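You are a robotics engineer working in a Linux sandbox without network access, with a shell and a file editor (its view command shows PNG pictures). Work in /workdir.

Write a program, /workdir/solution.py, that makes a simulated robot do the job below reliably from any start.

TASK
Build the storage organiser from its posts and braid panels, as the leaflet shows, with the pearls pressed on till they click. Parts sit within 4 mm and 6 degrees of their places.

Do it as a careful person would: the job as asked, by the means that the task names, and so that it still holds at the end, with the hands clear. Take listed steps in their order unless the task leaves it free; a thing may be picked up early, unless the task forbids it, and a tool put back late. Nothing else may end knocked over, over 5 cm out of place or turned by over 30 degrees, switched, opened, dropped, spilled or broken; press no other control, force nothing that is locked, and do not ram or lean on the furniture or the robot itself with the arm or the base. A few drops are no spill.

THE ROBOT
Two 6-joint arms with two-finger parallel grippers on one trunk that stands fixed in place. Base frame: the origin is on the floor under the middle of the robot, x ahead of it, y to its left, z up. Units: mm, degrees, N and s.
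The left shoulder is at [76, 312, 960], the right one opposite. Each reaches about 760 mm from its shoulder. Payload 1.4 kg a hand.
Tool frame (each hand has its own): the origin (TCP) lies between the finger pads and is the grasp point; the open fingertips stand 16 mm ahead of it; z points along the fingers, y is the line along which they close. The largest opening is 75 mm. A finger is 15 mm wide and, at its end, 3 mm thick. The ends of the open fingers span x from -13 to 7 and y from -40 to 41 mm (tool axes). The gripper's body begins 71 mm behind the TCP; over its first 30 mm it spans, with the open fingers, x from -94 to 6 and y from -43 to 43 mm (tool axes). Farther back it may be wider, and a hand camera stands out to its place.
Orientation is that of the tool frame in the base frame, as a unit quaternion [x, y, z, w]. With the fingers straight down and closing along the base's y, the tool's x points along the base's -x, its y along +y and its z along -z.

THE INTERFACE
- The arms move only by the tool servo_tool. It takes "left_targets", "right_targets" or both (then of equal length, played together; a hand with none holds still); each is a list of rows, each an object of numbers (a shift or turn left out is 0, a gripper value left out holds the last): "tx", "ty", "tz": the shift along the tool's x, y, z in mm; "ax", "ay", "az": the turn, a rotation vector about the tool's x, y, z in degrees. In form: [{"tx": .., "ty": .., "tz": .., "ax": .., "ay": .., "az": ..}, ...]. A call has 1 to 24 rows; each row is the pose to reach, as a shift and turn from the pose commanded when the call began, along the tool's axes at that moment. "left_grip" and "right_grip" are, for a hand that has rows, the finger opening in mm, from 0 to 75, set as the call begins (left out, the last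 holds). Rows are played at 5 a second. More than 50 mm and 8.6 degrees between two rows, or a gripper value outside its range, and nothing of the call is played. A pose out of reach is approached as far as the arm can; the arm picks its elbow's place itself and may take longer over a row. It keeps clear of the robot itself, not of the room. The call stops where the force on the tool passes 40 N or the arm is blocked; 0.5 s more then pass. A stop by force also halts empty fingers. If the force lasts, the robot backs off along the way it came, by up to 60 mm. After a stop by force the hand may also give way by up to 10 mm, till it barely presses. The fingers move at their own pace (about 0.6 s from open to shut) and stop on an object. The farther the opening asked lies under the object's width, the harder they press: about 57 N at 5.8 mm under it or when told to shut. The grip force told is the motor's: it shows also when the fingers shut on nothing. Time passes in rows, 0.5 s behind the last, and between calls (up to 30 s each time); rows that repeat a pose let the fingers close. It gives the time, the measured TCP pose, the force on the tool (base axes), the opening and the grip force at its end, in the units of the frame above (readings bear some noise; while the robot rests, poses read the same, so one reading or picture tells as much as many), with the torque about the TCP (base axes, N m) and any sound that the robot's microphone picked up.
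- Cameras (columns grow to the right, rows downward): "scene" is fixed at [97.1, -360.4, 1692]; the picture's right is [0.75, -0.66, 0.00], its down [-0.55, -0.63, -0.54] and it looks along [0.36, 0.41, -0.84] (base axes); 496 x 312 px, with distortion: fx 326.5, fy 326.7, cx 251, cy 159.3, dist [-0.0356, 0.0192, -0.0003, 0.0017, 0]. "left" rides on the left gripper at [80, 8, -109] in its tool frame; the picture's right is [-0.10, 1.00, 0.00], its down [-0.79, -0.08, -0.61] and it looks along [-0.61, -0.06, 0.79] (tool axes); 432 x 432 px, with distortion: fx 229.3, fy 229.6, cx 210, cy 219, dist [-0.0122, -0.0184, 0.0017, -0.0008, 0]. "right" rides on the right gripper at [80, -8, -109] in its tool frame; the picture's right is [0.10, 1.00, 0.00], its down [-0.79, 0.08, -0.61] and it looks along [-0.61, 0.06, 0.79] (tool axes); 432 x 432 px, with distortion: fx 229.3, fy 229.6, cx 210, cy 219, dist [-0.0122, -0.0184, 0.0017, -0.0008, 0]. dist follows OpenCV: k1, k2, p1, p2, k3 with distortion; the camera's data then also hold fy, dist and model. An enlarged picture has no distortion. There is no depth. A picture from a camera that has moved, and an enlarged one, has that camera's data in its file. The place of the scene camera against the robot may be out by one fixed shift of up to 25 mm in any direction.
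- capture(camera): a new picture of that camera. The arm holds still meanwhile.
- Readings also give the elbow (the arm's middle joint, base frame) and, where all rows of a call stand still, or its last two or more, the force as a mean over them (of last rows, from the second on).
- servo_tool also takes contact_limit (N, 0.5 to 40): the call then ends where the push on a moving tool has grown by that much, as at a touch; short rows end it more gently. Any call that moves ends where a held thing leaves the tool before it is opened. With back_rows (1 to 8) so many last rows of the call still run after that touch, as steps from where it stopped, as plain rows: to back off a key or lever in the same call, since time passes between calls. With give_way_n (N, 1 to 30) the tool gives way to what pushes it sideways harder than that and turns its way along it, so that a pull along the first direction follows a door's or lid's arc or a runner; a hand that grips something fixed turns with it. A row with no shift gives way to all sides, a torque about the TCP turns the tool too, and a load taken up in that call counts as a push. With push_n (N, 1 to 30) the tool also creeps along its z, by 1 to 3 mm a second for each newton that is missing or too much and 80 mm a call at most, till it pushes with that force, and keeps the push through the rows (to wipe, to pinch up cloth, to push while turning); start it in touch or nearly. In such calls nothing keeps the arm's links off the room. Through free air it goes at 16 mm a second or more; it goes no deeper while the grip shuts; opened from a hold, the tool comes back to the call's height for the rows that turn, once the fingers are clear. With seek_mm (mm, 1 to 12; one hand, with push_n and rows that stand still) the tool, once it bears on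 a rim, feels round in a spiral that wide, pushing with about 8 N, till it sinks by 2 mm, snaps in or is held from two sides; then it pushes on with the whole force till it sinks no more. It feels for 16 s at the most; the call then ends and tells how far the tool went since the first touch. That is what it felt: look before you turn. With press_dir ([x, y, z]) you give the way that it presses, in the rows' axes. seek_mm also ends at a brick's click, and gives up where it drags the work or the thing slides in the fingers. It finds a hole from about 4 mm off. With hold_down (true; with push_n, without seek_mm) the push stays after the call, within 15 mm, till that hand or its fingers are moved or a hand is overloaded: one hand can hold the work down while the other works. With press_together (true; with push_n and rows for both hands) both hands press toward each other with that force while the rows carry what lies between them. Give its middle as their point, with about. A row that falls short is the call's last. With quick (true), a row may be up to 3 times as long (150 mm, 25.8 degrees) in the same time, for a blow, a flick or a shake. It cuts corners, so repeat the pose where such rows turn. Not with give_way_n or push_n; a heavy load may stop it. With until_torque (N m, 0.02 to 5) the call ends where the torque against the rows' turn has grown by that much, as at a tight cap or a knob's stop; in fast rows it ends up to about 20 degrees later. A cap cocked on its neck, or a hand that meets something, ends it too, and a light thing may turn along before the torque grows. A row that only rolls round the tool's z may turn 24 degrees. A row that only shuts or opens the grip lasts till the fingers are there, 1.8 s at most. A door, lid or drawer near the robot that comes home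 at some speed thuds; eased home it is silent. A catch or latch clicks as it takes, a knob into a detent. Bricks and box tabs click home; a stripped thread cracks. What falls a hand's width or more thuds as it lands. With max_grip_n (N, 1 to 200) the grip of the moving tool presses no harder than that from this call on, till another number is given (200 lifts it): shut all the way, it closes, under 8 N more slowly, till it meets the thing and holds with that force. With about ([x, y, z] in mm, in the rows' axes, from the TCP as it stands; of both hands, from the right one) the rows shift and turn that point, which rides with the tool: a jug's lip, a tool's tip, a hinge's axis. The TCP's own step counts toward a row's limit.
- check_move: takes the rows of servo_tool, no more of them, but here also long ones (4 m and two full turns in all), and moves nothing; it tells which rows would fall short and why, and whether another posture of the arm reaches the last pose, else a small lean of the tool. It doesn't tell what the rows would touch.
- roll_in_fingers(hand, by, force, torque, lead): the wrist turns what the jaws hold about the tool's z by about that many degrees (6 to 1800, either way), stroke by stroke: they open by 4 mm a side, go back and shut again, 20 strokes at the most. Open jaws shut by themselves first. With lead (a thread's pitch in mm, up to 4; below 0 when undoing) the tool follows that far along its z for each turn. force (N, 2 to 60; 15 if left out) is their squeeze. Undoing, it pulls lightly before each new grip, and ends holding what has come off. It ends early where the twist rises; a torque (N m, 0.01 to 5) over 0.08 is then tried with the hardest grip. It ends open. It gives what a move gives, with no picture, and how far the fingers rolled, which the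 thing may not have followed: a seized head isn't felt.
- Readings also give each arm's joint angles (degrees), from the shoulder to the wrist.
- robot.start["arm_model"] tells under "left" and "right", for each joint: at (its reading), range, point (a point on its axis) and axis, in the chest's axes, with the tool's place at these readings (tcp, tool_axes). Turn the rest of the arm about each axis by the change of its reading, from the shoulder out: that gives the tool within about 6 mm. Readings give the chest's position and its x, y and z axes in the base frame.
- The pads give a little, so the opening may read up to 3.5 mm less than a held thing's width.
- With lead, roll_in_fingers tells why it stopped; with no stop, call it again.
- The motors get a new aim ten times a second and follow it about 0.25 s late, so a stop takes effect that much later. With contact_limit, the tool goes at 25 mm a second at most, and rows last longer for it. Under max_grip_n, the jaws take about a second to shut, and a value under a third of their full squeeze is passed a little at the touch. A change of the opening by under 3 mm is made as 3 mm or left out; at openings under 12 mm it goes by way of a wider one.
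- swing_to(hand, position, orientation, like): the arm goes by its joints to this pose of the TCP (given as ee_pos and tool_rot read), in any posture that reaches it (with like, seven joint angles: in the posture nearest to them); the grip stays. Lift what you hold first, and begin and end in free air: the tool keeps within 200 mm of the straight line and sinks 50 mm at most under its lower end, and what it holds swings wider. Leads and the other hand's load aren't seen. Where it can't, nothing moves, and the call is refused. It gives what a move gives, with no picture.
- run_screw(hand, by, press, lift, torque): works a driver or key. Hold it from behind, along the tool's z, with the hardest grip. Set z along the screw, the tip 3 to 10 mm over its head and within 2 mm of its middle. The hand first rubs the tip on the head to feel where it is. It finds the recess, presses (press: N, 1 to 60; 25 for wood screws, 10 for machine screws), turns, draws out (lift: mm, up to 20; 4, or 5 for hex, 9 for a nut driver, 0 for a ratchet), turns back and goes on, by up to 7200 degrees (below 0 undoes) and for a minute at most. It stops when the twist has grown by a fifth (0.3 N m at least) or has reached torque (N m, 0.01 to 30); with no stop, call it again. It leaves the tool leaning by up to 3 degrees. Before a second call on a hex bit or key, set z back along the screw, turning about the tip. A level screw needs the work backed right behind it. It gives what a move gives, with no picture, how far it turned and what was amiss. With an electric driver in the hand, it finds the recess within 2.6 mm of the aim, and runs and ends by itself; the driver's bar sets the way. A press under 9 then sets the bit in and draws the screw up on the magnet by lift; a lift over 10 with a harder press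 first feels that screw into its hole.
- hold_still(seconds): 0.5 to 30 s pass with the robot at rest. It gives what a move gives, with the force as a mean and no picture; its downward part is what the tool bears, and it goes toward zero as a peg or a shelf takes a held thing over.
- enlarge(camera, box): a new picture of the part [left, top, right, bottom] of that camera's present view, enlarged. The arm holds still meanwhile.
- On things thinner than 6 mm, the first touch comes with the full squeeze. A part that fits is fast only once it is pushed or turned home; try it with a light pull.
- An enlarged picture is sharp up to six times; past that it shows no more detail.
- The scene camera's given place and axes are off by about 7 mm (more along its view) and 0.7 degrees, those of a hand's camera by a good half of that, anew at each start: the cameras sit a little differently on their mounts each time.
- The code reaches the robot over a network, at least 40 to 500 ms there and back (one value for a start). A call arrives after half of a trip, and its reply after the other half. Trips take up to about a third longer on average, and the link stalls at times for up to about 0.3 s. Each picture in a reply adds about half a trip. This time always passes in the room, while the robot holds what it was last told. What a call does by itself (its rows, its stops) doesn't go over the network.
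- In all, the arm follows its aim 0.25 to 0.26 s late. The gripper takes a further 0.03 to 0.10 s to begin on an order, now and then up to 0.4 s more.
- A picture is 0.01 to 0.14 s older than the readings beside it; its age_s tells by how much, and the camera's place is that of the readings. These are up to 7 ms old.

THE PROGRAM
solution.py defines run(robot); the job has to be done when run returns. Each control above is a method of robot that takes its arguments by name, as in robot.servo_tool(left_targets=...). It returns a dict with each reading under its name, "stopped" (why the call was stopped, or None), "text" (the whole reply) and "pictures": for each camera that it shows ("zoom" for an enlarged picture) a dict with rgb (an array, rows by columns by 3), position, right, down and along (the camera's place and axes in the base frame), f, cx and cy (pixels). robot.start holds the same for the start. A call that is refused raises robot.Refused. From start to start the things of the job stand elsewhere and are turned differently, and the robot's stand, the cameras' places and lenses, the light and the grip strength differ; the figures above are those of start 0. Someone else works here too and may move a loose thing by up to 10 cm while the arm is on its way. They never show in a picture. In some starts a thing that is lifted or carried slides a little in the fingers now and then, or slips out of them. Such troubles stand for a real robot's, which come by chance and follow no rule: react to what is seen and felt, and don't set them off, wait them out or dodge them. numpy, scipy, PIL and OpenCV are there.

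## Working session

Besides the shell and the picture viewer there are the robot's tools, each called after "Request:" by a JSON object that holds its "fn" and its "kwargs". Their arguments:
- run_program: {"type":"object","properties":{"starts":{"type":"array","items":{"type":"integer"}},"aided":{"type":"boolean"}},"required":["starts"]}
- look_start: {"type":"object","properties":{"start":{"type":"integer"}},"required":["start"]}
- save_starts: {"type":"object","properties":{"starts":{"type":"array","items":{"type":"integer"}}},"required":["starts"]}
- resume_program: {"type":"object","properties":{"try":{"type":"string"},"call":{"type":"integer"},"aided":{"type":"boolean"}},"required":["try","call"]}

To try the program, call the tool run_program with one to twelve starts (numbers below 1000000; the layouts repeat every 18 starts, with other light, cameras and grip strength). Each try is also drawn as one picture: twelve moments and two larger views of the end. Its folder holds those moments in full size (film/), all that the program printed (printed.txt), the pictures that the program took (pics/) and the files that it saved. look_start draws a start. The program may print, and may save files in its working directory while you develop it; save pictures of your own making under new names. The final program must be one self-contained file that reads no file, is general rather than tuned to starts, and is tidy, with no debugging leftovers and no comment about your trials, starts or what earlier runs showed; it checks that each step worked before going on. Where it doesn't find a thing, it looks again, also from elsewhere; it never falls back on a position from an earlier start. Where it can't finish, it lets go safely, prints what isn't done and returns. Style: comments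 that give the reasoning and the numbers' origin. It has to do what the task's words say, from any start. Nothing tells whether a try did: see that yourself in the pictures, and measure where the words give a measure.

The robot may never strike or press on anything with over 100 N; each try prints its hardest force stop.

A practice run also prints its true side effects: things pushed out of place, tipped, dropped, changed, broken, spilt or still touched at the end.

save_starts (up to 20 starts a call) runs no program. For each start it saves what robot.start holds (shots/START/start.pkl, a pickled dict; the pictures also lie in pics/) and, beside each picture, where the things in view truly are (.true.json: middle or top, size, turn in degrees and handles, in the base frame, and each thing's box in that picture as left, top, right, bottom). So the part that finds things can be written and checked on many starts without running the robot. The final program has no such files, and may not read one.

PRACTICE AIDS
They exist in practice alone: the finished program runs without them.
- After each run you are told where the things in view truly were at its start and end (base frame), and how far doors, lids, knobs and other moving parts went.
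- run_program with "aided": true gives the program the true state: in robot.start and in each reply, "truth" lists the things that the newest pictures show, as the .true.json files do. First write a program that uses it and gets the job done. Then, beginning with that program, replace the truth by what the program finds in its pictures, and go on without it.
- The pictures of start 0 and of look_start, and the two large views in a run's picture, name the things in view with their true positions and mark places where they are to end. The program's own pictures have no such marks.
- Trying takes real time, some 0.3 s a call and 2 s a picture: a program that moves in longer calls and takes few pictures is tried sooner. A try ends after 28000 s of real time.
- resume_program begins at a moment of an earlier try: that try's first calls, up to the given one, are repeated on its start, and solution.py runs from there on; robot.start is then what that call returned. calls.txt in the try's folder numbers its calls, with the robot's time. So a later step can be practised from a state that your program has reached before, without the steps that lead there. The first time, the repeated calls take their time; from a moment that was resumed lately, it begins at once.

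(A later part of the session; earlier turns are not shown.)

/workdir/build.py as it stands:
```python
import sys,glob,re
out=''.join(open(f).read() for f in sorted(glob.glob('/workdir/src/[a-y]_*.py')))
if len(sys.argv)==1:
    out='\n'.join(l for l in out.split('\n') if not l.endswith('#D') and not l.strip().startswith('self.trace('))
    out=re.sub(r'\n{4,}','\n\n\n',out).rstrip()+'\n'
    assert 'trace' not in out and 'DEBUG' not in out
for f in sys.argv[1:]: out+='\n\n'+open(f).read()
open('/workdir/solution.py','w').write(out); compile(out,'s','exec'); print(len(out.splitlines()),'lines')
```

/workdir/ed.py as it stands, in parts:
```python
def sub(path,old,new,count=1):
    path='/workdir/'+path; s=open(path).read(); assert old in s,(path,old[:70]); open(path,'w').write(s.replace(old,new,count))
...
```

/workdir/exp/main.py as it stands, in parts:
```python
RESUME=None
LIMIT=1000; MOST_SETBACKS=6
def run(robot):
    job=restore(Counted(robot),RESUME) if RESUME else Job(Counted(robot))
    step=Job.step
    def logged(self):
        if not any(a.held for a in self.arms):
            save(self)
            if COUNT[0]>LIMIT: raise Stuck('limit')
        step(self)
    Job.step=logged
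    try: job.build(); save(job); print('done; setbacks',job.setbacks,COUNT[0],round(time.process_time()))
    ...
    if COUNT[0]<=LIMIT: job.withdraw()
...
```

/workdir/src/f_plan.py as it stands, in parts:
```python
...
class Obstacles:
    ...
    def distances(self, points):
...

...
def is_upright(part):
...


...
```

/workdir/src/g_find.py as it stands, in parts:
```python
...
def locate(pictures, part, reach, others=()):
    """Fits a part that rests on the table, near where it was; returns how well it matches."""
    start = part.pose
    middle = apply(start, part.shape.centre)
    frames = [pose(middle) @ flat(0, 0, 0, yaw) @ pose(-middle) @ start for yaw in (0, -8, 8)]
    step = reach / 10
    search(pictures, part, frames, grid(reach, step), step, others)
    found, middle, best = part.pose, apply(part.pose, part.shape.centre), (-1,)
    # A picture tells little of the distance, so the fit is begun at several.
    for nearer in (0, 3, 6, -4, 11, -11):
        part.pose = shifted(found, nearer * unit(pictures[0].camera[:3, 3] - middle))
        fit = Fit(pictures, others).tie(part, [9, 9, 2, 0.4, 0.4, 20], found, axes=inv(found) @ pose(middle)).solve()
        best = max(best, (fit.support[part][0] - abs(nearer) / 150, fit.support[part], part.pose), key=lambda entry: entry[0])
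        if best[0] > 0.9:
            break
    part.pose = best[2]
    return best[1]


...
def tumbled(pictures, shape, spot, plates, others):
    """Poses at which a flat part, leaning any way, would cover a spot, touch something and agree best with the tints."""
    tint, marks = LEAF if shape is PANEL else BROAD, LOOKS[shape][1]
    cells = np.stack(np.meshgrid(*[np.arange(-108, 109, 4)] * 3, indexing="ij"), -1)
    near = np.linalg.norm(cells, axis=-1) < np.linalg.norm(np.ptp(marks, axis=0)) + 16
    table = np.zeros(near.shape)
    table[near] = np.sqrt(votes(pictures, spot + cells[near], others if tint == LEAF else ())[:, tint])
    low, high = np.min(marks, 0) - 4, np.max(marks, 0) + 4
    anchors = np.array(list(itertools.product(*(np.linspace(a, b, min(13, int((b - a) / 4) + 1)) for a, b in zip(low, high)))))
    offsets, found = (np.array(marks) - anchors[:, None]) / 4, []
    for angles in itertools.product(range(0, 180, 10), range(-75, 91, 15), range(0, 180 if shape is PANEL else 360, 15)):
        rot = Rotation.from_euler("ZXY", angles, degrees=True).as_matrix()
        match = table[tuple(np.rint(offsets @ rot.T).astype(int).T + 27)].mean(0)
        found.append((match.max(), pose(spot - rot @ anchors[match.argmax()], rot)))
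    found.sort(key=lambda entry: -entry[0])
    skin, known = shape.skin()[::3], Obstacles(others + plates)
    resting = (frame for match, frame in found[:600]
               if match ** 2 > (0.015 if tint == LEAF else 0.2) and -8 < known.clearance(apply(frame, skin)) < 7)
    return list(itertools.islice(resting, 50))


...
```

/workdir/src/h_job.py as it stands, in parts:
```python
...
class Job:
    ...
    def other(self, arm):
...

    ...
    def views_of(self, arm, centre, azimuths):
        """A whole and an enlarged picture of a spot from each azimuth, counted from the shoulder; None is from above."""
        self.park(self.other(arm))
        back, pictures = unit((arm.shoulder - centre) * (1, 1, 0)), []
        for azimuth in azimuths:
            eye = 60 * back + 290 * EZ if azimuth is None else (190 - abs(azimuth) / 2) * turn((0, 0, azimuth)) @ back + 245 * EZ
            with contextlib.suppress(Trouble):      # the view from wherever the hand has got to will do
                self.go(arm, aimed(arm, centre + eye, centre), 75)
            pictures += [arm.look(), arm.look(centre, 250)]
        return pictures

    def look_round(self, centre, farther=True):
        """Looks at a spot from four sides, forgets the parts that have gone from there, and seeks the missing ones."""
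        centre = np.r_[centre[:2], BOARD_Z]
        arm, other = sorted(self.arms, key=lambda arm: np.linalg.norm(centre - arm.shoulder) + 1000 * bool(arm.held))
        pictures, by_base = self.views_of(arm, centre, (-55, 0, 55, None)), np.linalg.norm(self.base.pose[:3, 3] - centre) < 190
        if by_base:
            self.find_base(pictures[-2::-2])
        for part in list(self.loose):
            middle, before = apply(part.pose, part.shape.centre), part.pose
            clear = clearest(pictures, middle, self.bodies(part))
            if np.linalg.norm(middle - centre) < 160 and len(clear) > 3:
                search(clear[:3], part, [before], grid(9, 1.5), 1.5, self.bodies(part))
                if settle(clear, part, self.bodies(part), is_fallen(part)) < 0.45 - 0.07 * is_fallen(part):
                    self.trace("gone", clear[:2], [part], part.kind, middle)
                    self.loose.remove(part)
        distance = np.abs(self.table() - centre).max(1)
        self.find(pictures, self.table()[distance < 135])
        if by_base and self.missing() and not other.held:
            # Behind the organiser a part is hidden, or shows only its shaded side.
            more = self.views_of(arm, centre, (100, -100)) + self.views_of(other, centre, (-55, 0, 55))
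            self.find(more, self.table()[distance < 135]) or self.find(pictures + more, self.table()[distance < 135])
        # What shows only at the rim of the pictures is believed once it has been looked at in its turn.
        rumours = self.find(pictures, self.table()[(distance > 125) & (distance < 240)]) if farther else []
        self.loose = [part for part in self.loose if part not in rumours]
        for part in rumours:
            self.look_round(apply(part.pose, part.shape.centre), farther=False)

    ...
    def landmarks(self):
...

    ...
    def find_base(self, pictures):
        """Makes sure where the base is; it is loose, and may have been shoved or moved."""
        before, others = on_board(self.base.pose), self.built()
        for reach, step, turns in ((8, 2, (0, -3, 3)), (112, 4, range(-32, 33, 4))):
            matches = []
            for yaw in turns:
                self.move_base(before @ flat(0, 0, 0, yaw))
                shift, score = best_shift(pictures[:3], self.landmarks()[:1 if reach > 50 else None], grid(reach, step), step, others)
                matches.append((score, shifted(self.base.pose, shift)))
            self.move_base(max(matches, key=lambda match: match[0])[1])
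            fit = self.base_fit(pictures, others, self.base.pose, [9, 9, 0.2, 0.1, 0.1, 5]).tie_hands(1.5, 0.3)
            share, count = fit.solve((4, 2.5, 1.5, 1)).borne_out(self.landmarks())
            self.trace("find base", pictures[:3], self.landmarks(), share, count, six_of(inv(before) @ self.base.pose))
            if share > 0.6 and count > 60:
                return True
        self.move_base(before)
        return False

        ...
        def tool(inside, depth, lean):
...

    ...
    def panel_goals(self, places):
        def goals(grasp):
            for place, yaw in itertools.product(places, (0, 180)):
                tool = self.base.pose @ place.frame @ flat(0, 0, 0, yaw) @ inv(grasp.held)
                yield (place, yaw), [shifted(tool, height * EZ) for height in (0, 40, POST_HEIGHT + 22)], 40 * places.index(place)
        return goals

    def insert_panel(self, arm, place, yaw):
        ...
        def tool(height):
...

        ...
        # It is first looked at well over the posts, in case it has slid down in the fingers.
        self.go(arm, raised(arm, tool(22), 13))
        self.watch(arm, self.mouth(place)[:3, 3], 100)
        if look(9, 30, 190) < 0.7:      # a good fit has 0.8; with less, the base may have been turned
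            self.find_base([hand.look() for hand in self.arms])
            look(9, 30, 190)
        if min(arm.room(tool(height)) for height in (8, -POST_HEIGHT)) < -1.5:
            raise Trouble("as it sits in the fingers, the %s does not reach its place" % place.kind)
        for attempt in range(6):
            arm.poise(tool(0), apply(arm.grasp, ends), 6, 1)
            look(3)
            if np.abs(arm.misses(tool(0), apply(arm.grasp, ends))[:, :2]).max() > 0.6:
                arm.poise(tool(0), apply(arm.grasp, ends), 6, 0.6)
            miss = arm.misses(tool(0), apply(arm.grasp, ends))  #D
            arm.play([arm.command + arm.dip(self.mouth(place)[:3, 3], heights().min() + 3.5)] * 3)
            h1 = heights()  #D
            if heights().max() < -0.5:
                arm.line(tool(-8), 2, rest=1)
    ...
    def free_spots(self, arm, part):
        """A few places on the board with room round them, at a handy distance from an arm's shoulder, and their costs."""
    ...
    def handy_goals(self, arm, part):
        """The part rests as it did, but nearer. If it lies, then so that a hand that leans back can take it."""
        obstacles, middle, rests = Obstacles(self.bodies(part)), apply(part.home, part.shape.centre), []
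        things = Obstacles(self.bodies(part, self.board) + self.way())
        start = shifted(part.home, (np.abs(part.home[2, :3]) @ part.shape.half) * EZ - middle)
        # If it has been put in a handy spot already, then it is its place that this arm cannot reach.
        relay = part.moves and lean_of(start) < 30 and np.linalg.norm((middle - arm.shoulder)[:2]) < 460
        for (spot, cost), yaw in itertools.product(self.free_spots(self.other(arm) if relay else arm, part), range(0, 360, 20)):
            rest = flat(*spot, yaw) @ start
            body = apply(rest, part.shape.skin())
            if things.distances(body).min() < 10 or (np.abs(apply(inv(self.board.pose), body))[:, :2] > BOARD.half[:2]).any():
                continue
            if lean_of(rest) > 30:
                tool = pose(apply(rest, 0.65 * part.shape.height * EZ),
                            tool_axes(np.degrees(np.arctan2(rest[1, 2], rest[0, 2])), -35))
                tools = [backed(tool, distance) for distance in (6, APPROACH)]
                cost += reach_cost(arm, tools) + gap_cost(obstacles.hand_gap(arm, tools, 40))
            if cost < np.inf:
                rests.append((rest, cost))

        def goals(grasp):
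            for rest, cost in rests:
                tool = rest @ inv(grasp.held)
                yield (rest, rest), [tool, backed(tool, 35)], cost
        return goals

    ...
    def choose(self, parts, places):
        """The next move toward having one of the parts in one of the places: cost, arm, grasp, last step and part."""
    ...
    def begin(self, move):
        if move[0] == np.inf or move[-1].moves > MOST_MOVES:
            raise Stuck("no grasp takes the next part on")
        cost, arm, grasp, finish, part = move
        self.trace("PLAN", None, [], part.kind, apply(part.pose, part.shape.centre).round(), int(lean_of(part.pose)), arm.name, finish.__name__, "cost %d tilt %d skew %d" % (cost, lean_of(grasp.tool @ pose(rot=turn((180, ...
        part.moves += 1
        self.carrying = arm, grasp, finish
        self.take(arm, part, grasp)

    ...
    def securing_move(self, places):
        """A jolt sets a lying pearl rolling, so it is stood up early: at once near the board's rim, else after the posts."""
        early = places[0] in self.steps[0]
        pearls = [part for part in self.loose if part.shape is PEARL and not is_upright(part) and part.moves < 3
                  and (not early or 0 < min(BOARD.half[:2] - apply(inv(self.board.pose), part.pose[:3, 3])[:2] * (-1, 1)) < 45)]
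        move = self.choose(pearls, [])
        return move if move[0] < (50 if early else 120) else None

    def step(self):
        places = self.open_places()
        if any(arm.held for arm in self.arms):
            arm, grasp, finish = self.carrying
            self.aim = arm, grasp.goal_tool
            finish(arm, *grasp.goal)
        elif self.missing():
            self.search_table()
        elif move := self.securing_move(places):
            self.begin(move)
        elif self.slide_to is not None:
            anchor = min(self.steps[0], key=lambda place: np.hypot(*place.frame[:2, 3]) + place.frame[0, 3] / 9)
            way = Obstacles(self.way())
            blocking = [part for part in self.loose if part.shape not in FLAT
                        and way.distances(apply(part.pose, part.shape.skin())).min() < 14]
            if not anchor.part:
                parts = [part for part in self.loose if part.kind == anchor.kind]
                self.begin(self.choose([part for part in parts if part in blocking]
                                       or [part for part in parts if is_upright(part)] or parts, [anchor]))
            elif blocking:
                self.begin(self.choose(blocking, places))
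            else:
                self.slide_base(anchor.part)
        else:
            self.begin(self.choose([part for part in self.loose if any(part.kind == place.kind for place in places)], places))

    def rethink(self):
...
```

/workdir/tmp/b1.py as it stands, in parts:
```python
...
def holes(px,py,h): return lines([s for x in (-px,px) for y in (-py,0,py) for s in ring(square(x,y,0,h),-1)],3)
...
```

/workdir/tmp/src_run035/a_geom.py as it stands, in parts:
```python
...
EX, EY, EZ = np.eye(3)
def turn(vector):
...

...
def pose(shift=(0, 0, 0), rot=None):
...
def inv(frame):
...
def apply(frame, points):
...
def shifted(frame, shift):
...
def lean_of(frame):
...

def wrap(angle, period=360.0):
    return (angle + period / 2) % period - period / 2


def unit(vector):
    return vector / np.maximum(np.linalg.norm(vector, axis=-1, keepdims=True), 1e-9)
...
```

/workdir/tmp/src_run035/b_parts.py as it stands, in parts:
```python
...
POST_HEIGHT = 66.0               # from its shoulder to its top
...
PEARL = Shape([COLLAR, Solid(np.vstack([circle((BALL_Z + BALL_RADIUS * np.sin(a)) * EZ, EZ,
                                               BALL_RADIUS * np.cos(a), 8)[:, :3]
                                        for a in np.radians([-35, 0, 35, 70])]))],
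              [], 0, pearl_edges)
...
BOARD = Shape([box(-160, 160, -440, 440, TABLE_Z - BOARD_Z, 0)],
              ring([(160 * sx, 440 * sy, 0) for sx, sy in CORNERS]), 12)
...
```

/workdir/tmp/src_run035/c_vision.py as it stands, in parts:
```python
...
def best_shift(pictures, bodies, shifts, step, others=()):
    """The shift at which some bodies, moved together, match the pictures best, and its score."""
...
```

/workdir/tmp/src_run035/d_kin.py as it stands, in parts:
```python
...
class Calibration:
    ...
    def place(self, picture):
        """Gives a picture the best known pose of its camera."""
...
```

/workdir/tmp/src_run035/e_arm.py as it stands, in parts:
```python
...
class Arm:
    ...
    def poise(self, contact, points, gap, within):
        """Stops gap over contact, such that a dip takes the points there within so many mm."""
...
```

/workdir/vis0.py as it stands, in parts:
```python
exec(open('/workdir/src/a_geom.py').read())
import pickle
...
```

```bash
cd /workdir && python3 - <<'EOF'
from ed import *
s=open('src/a_geom.py').read()
s='''"""Builds the storage organiser: six posts, six braid panels, the divider and four pearls.

Seeing.   The kit's parts are modelled by their edges and fitted to enlarged pictures of the hands' cameras.
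          The arms' readings are some degrees off, so both arms are first calibrated on the base's holes.
Planning. Grasps and places are tried against the arms' reach and all known things, and the surest pair wins.
          A part that cannot go in directly is first set down in a handier way, or passed to the other hand.
Fitting.  The held part and its place are measured in the same picture, which cancels the arm's errors.
Checking. Each step is confirmed by grip width, depth, click or picture. After a mishap the spot is looked
          over anew, and the job goes on from what is found there.
"""
'''+s
open('src/a_geom.py','w').write(s)
sub(A,'''def wrap(angle, period=360.0):
    return (angle + period / 2) % period - period / 2


''','')
open('exp/common.py','a').write('''def wrap(angle, period=360.0): return (angle + period / 2) % period - period / 2
''')
sub(G,'''        best = max(best, (fit.support[part][0] - abs(nearer) / 150, fit.support[part], part.pose), key=lambda entry: entry[0])
''','''        if fit.support[part][0] - abs(nearer) / 150 > best[0]:
            best = (fit.support[part][0] - abs(nearer) / 150, fit.support[part], part.pose)
''')
sub(G,'''    anchors = np.array(list(itertools.product(*(np.linspace(a, b, min(13, int((b - a) / 4) + 1)) for a, b in zip(low, high)))))
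''','''    spans = [np.linspace(a, b, min(13, int((b - a) / 4) + 1)) for a, b in zip(low, high)]
    anchors = np.array(list(itertools.product(*spans)))
''')
sub(J,'''            eye = 60 * back + 290 * EZ if azimuth is None else (190 - abs(azimuth) / 2) * turn((0, 0, azimuth)) @ back + 245 * EZ
''','''            eye = (60 * back + 290 * EZ if azimuth is None
                   else (190 - abs(azimuth) / 2) * turn((0, 0, azimuth)) @ back + 245 * EZ)
''')
sub(J,'''        pictures, by_base = self.views_of(arm, centre, (-55, 0, 55, None)), np.linalg.norm(self.base.pose[:3, 3] - centre) < 190
''','''        pictures = self.views_of(arm, centre, (-55, 0, 55, None))
        by_base = np.linalg.norm(self.base.pose[:3, 3] - centre) < 190
''')
sub(J,'''        for reach, step, turns in ((8, 2, (0, -3, 3)), (112, 4, range(-32, 33, 4))):
            matches = []
''','''        for reach, step, turns in ((8, 2, (0, -3, 3)), (112, 4, range(-32, 33, 4))):
            matches, marks = [], self.landmarks()[:1 if reach > 50 else None]
''')
sub(J,'best_shift(pictures[:3], self.landmarks()[:1 if reach > 50 else None], grid','best_shift(pictures[:3], marks, grid')
sub(J,'''                yield (place, yaw), [shifted(tool, height * EZ) for height in (0, 40, POST_HEIGHT + 22)], 40 * places.index(place)
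''','''                tools = [shifted(tool, height * EZ) for height in (0, 40, POST_HEIGHT + 22)]
                yield (place, yaw), tools, 40 * places.index(place)
''')
sub(J,'''        for (spot, cost), yaw in itertools.product(self.free_spots(self.other(arm) if relay else arm, part), range(0, 360, 20)):
''','''        spots = self.free_spots(self.other(arm) if relay else arm, part)
        for (spot, cost), yaw in itertools.product(spots, range(0, 360, 20)):
''')
sub(J,'''            if things.distances(body).min() < 10 or (np.abs(apply(inv(self.board.pose), body))[:, :2] > BOARD.half[:2]).any():
''','''            overhangs = (np.abs(apply(inv(self.board.pose), body))[:, :2] > BOARD.half[:2]).any()
            if overhangs or things.distances(body).min() < 10:
''')
sub(J,'''        early = places[0] in self.steps[0]
        pearls = [part for part in self.loose if part.shape is PEARL and not is_upright(part) and part.moves < 3
                  and (not early or 0 < min(BOARD.half[:2] - apply(inv(self.board.pose), part.pose[:3, 3])[:2] * (-1, 1)) < 45)]
''','''        def at_rim(part):
            return 0 < min(BOARD.half[:2] - apply(inv(self.board.pose), part.pose[:3, 3])[:2] * (-1, 1)) < 45

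        early = places[0] in self.steps[0]
        pearls = [part for part in self.loose if part.shape is PEARL and not is_upright(part) and part.moves < 3
                  and (not early or at_rim(part))]
''')
sub(J,'''            self.begin(self.choose([part for part in self.loose if any(part.kind == place.kind for place in places)], places))
''','''            kinds = {place.kind for place in places}
            self.begin(self.choose([part for part in self.loose if part.kind in kinds], places))
''')
sub(J,'''        for attempt in range(6):
            arm.poise(tool(0), apply(arm.grasp, ends), 6, 1)''','''        for _ in range(6):
            arm.poise(tool(0), apply(arm.grasp, ends), 6, 1)''')
sub(J,'''        cost, arm, grasp, finish, part = move
        self.trace("PLAN", None, [], part.kind, apply(part.pose, part.shape.centre).round(), int(lean_of(part.pose)), arm.name, finish.__name__, "cost %d tilt %d skew %d" % (cost,''','''        arm, grasp, finish, part = move[1:]
        self.trace("PLAN", None, [], part.kind, apply(part.pose, part.shape.centre).round(), int(lean_of(part.pose)), arm.name, finish.__name__, "cost %d tilt %d skew %d" % (move[0],''')
EOF
python3 build.py && python3 tmp/unused.py; python3 build.py exp/common.py exp/main.py; sleep 240; cat tmp/fb0.txt tmp/fb1.txt | cut -c1-130; cat tmp/v5.py
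```

```text
2593 lines
unused def run
long lines []
2707 lines
32_start0/find115    red p  8s want in ['T'] out [] true [(0.71, 0.0)] false [(0.32, 0.13), (0.33, 0.1)]
32_start1/find144    red p  8s want in ['T'] out [] true [(0.73, 0.0)] false [(0.38, 0.22), (0.32, 0.16)]
32_start1/find190    divid 103s none in [] out [] true [] false [(0.77, 1.7), (0.76, 1.7)]
32_start3/find116    red p 20s none in [] out [] true [] false [(0.47, 0.24), (0.43, 0.24)]
32_start14/find115   red p 12s want in ['T'] out [] true [(0.75, 0.0)] false [(0.39, 0.16), (0.37, 0.16)]
33_start0/find116    red p  9s want in ['T'] out [] true [(0.6, 0.0)] false []
33_start0/find206    divid 13s want in ['T'] out [] true [(0.54, 0.0)] false [(0.4, 1.7), (0.19, 0.34)]
33_start0/find244    green 11s want in ['T'] out [] true [(0.71, 0.0)] false [(0.32, 0.24), (0.29, 0.22)]
33_start8/find115    red p 10s want in ['T'] out [] true [(0.64, 0.0)] false [(0.35, 0.12), (0.31, 0.08)]
33_start8/find186    divid 18s want in ['T'] out [] true [(0.48, 0.0)] false [(0.55, 1.7), (0.53, 1.26)]
33_start14/find115   red p 10s want in ['T'] out [] true [(0.71, 0.0)] false [(0.32, 0.24), (0.3, 0.23)]
33_start14/find188   red p 65s none in [] out [] true [] false [(0.47, 0.24), (0.45, 0.24)]
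32_start1/find118    red p 16s none in [] out [] true [] false [(0.45, 0.24), (0.44, 0.24)]
32_start1/find172    divid 170s none in [] out [] true [] false [(0.69, 1.7), (0.69, 1.7)]
32_start1/find207    divid 25s none in [] out [] true [] false [(0.94, 1.7), (0.93, 1.7)]
32_start8/find116    red p  9s want in ['T'] out [] true [(0.67, 0.0)] false [(0.3, 0.1), (0.25, 0.11)]
30_start21/find460   green 16s want in ['T'] out [] true [(0.68, 0.0)] false [(0.38, 0.21), (0.29, 0.18)]
33_start0/find157    red p 11s want in ['T'] out [] true [(0.63, 0.0)] false [(0.29, 0.1), (0.33, 0.03)]
33_start0/find228    green 12s want in ['T'] out [] true [(0.71, 0.0)] false [(0.26, 0.14), (0.27, 0.13)]
33_start0/find288    green  9s want in ['T'] out [] true [(0.67, 0.0)] false [(0.24, 0.17), (0.25, 0.12)]
33_start8/find159    red p 11s want in ['T'] out [] true [(0.71, 0.0)] false [(0.37, 0.19), (0.35, 0.19)]
from lib import *
import sys,time
cv2.setNumThreads(1)
for s in map(int,sys.argv[1:]):
    job,W,Z=surveyed(s); b=job.base.pose; t0=time.time()
    board=outline(W,BOARD,[b@flat(0,0,-16,y) for y in (0,-3,3)],grid(100,10))
    leaf=outline(W,LEAFLET,[b@flat(230,0,-19,y)@pose(rot=turn((0,30,0))) for y in range(-18,19,6)],grid(70,10,second_reach=220))
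    print(s,six_of(inv(b)@board.pose).round(1),six_of(inv(b)@leaf.pose).round(1),round(time.time()-t0)); board.pose[2,3]=BOARD_Z
    plates=[board,job.base]+job.fixtures; known=plates[1:]+[leaf]; DEBUG2.clear()
    parts,stands=detect(W+Z,[p.kind for p in job.places],apply(b,grid(280,4,second_reach=470)),plates,known,True)
    T=truth(s); off=b[:3,3]-[t['centre'] for t in T if 'base' in t['name']][0]; off[2]=0
    out=[]
    for p in parts:
        c=apply(p.pose,p.shape.centre)-off; t=min(T,key=lambda t:np.linalg.norm(t['centre']-c)); e=c-t['centre']
        ok=np.linalg.norm(e)<25
        if not ok and p.kind=='pearl': out.append('pearl?%s'%c.round().astype(int).tolist()); continue
        bad=not ok or np.abs(e).max()>3.5 or (t['tilt']>45)!=(lean_of(p.pose)>45) or ('corner' in t['name'])!=(p.kind=='light post')
        out.append('%s%.1f'%(p.kind[0],p.shade)+(' BAD%s'%e.round().tolist() if bad else '')+(' yaw %d/%d'%(t['yaw'],np.degrees(np.arctan2(p.pose[1,2],p.pose[0,2]))) if t['tilt']>45 else ''))
    print('  ',len(parts),len(stands),'time',round(time.time()-t0),'tries',len(DEBUG2),out)
    print('   low',sorted(max(d[4])[0] for d in DEBUG2 if d[3])[:4],'fails',sorted([max(d[4]) for d in DEBUG2 if not d[3] and d[4]])[::-1][:4])
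    job.loose=parts; job.fixtures+=[board,leaf]+stands; job.board=board; import resource; print("   MB",resource.getrusage(0).ru_maxrss>>10)
```

```bash
cd /workdir && sleep 150; cat tmp/fb0.txt tmp/fb1.txt | cut -c1-100 | awk '{print}' | grep -vE "want in \['T'\] out \[\]|none in \[\] out \[\]"; cat tmp/fb0.txt tmp/fb1.txt | wc -l; pkill -f fb.py; python3 build.py && cp solution.py tmp/plain_036.py
```

```text
33_start8/find208    divid 116s want in [] out ['F'] true [] false [(0.75, 1.7), (0.72, 1.7)]
31
2593 lines
```

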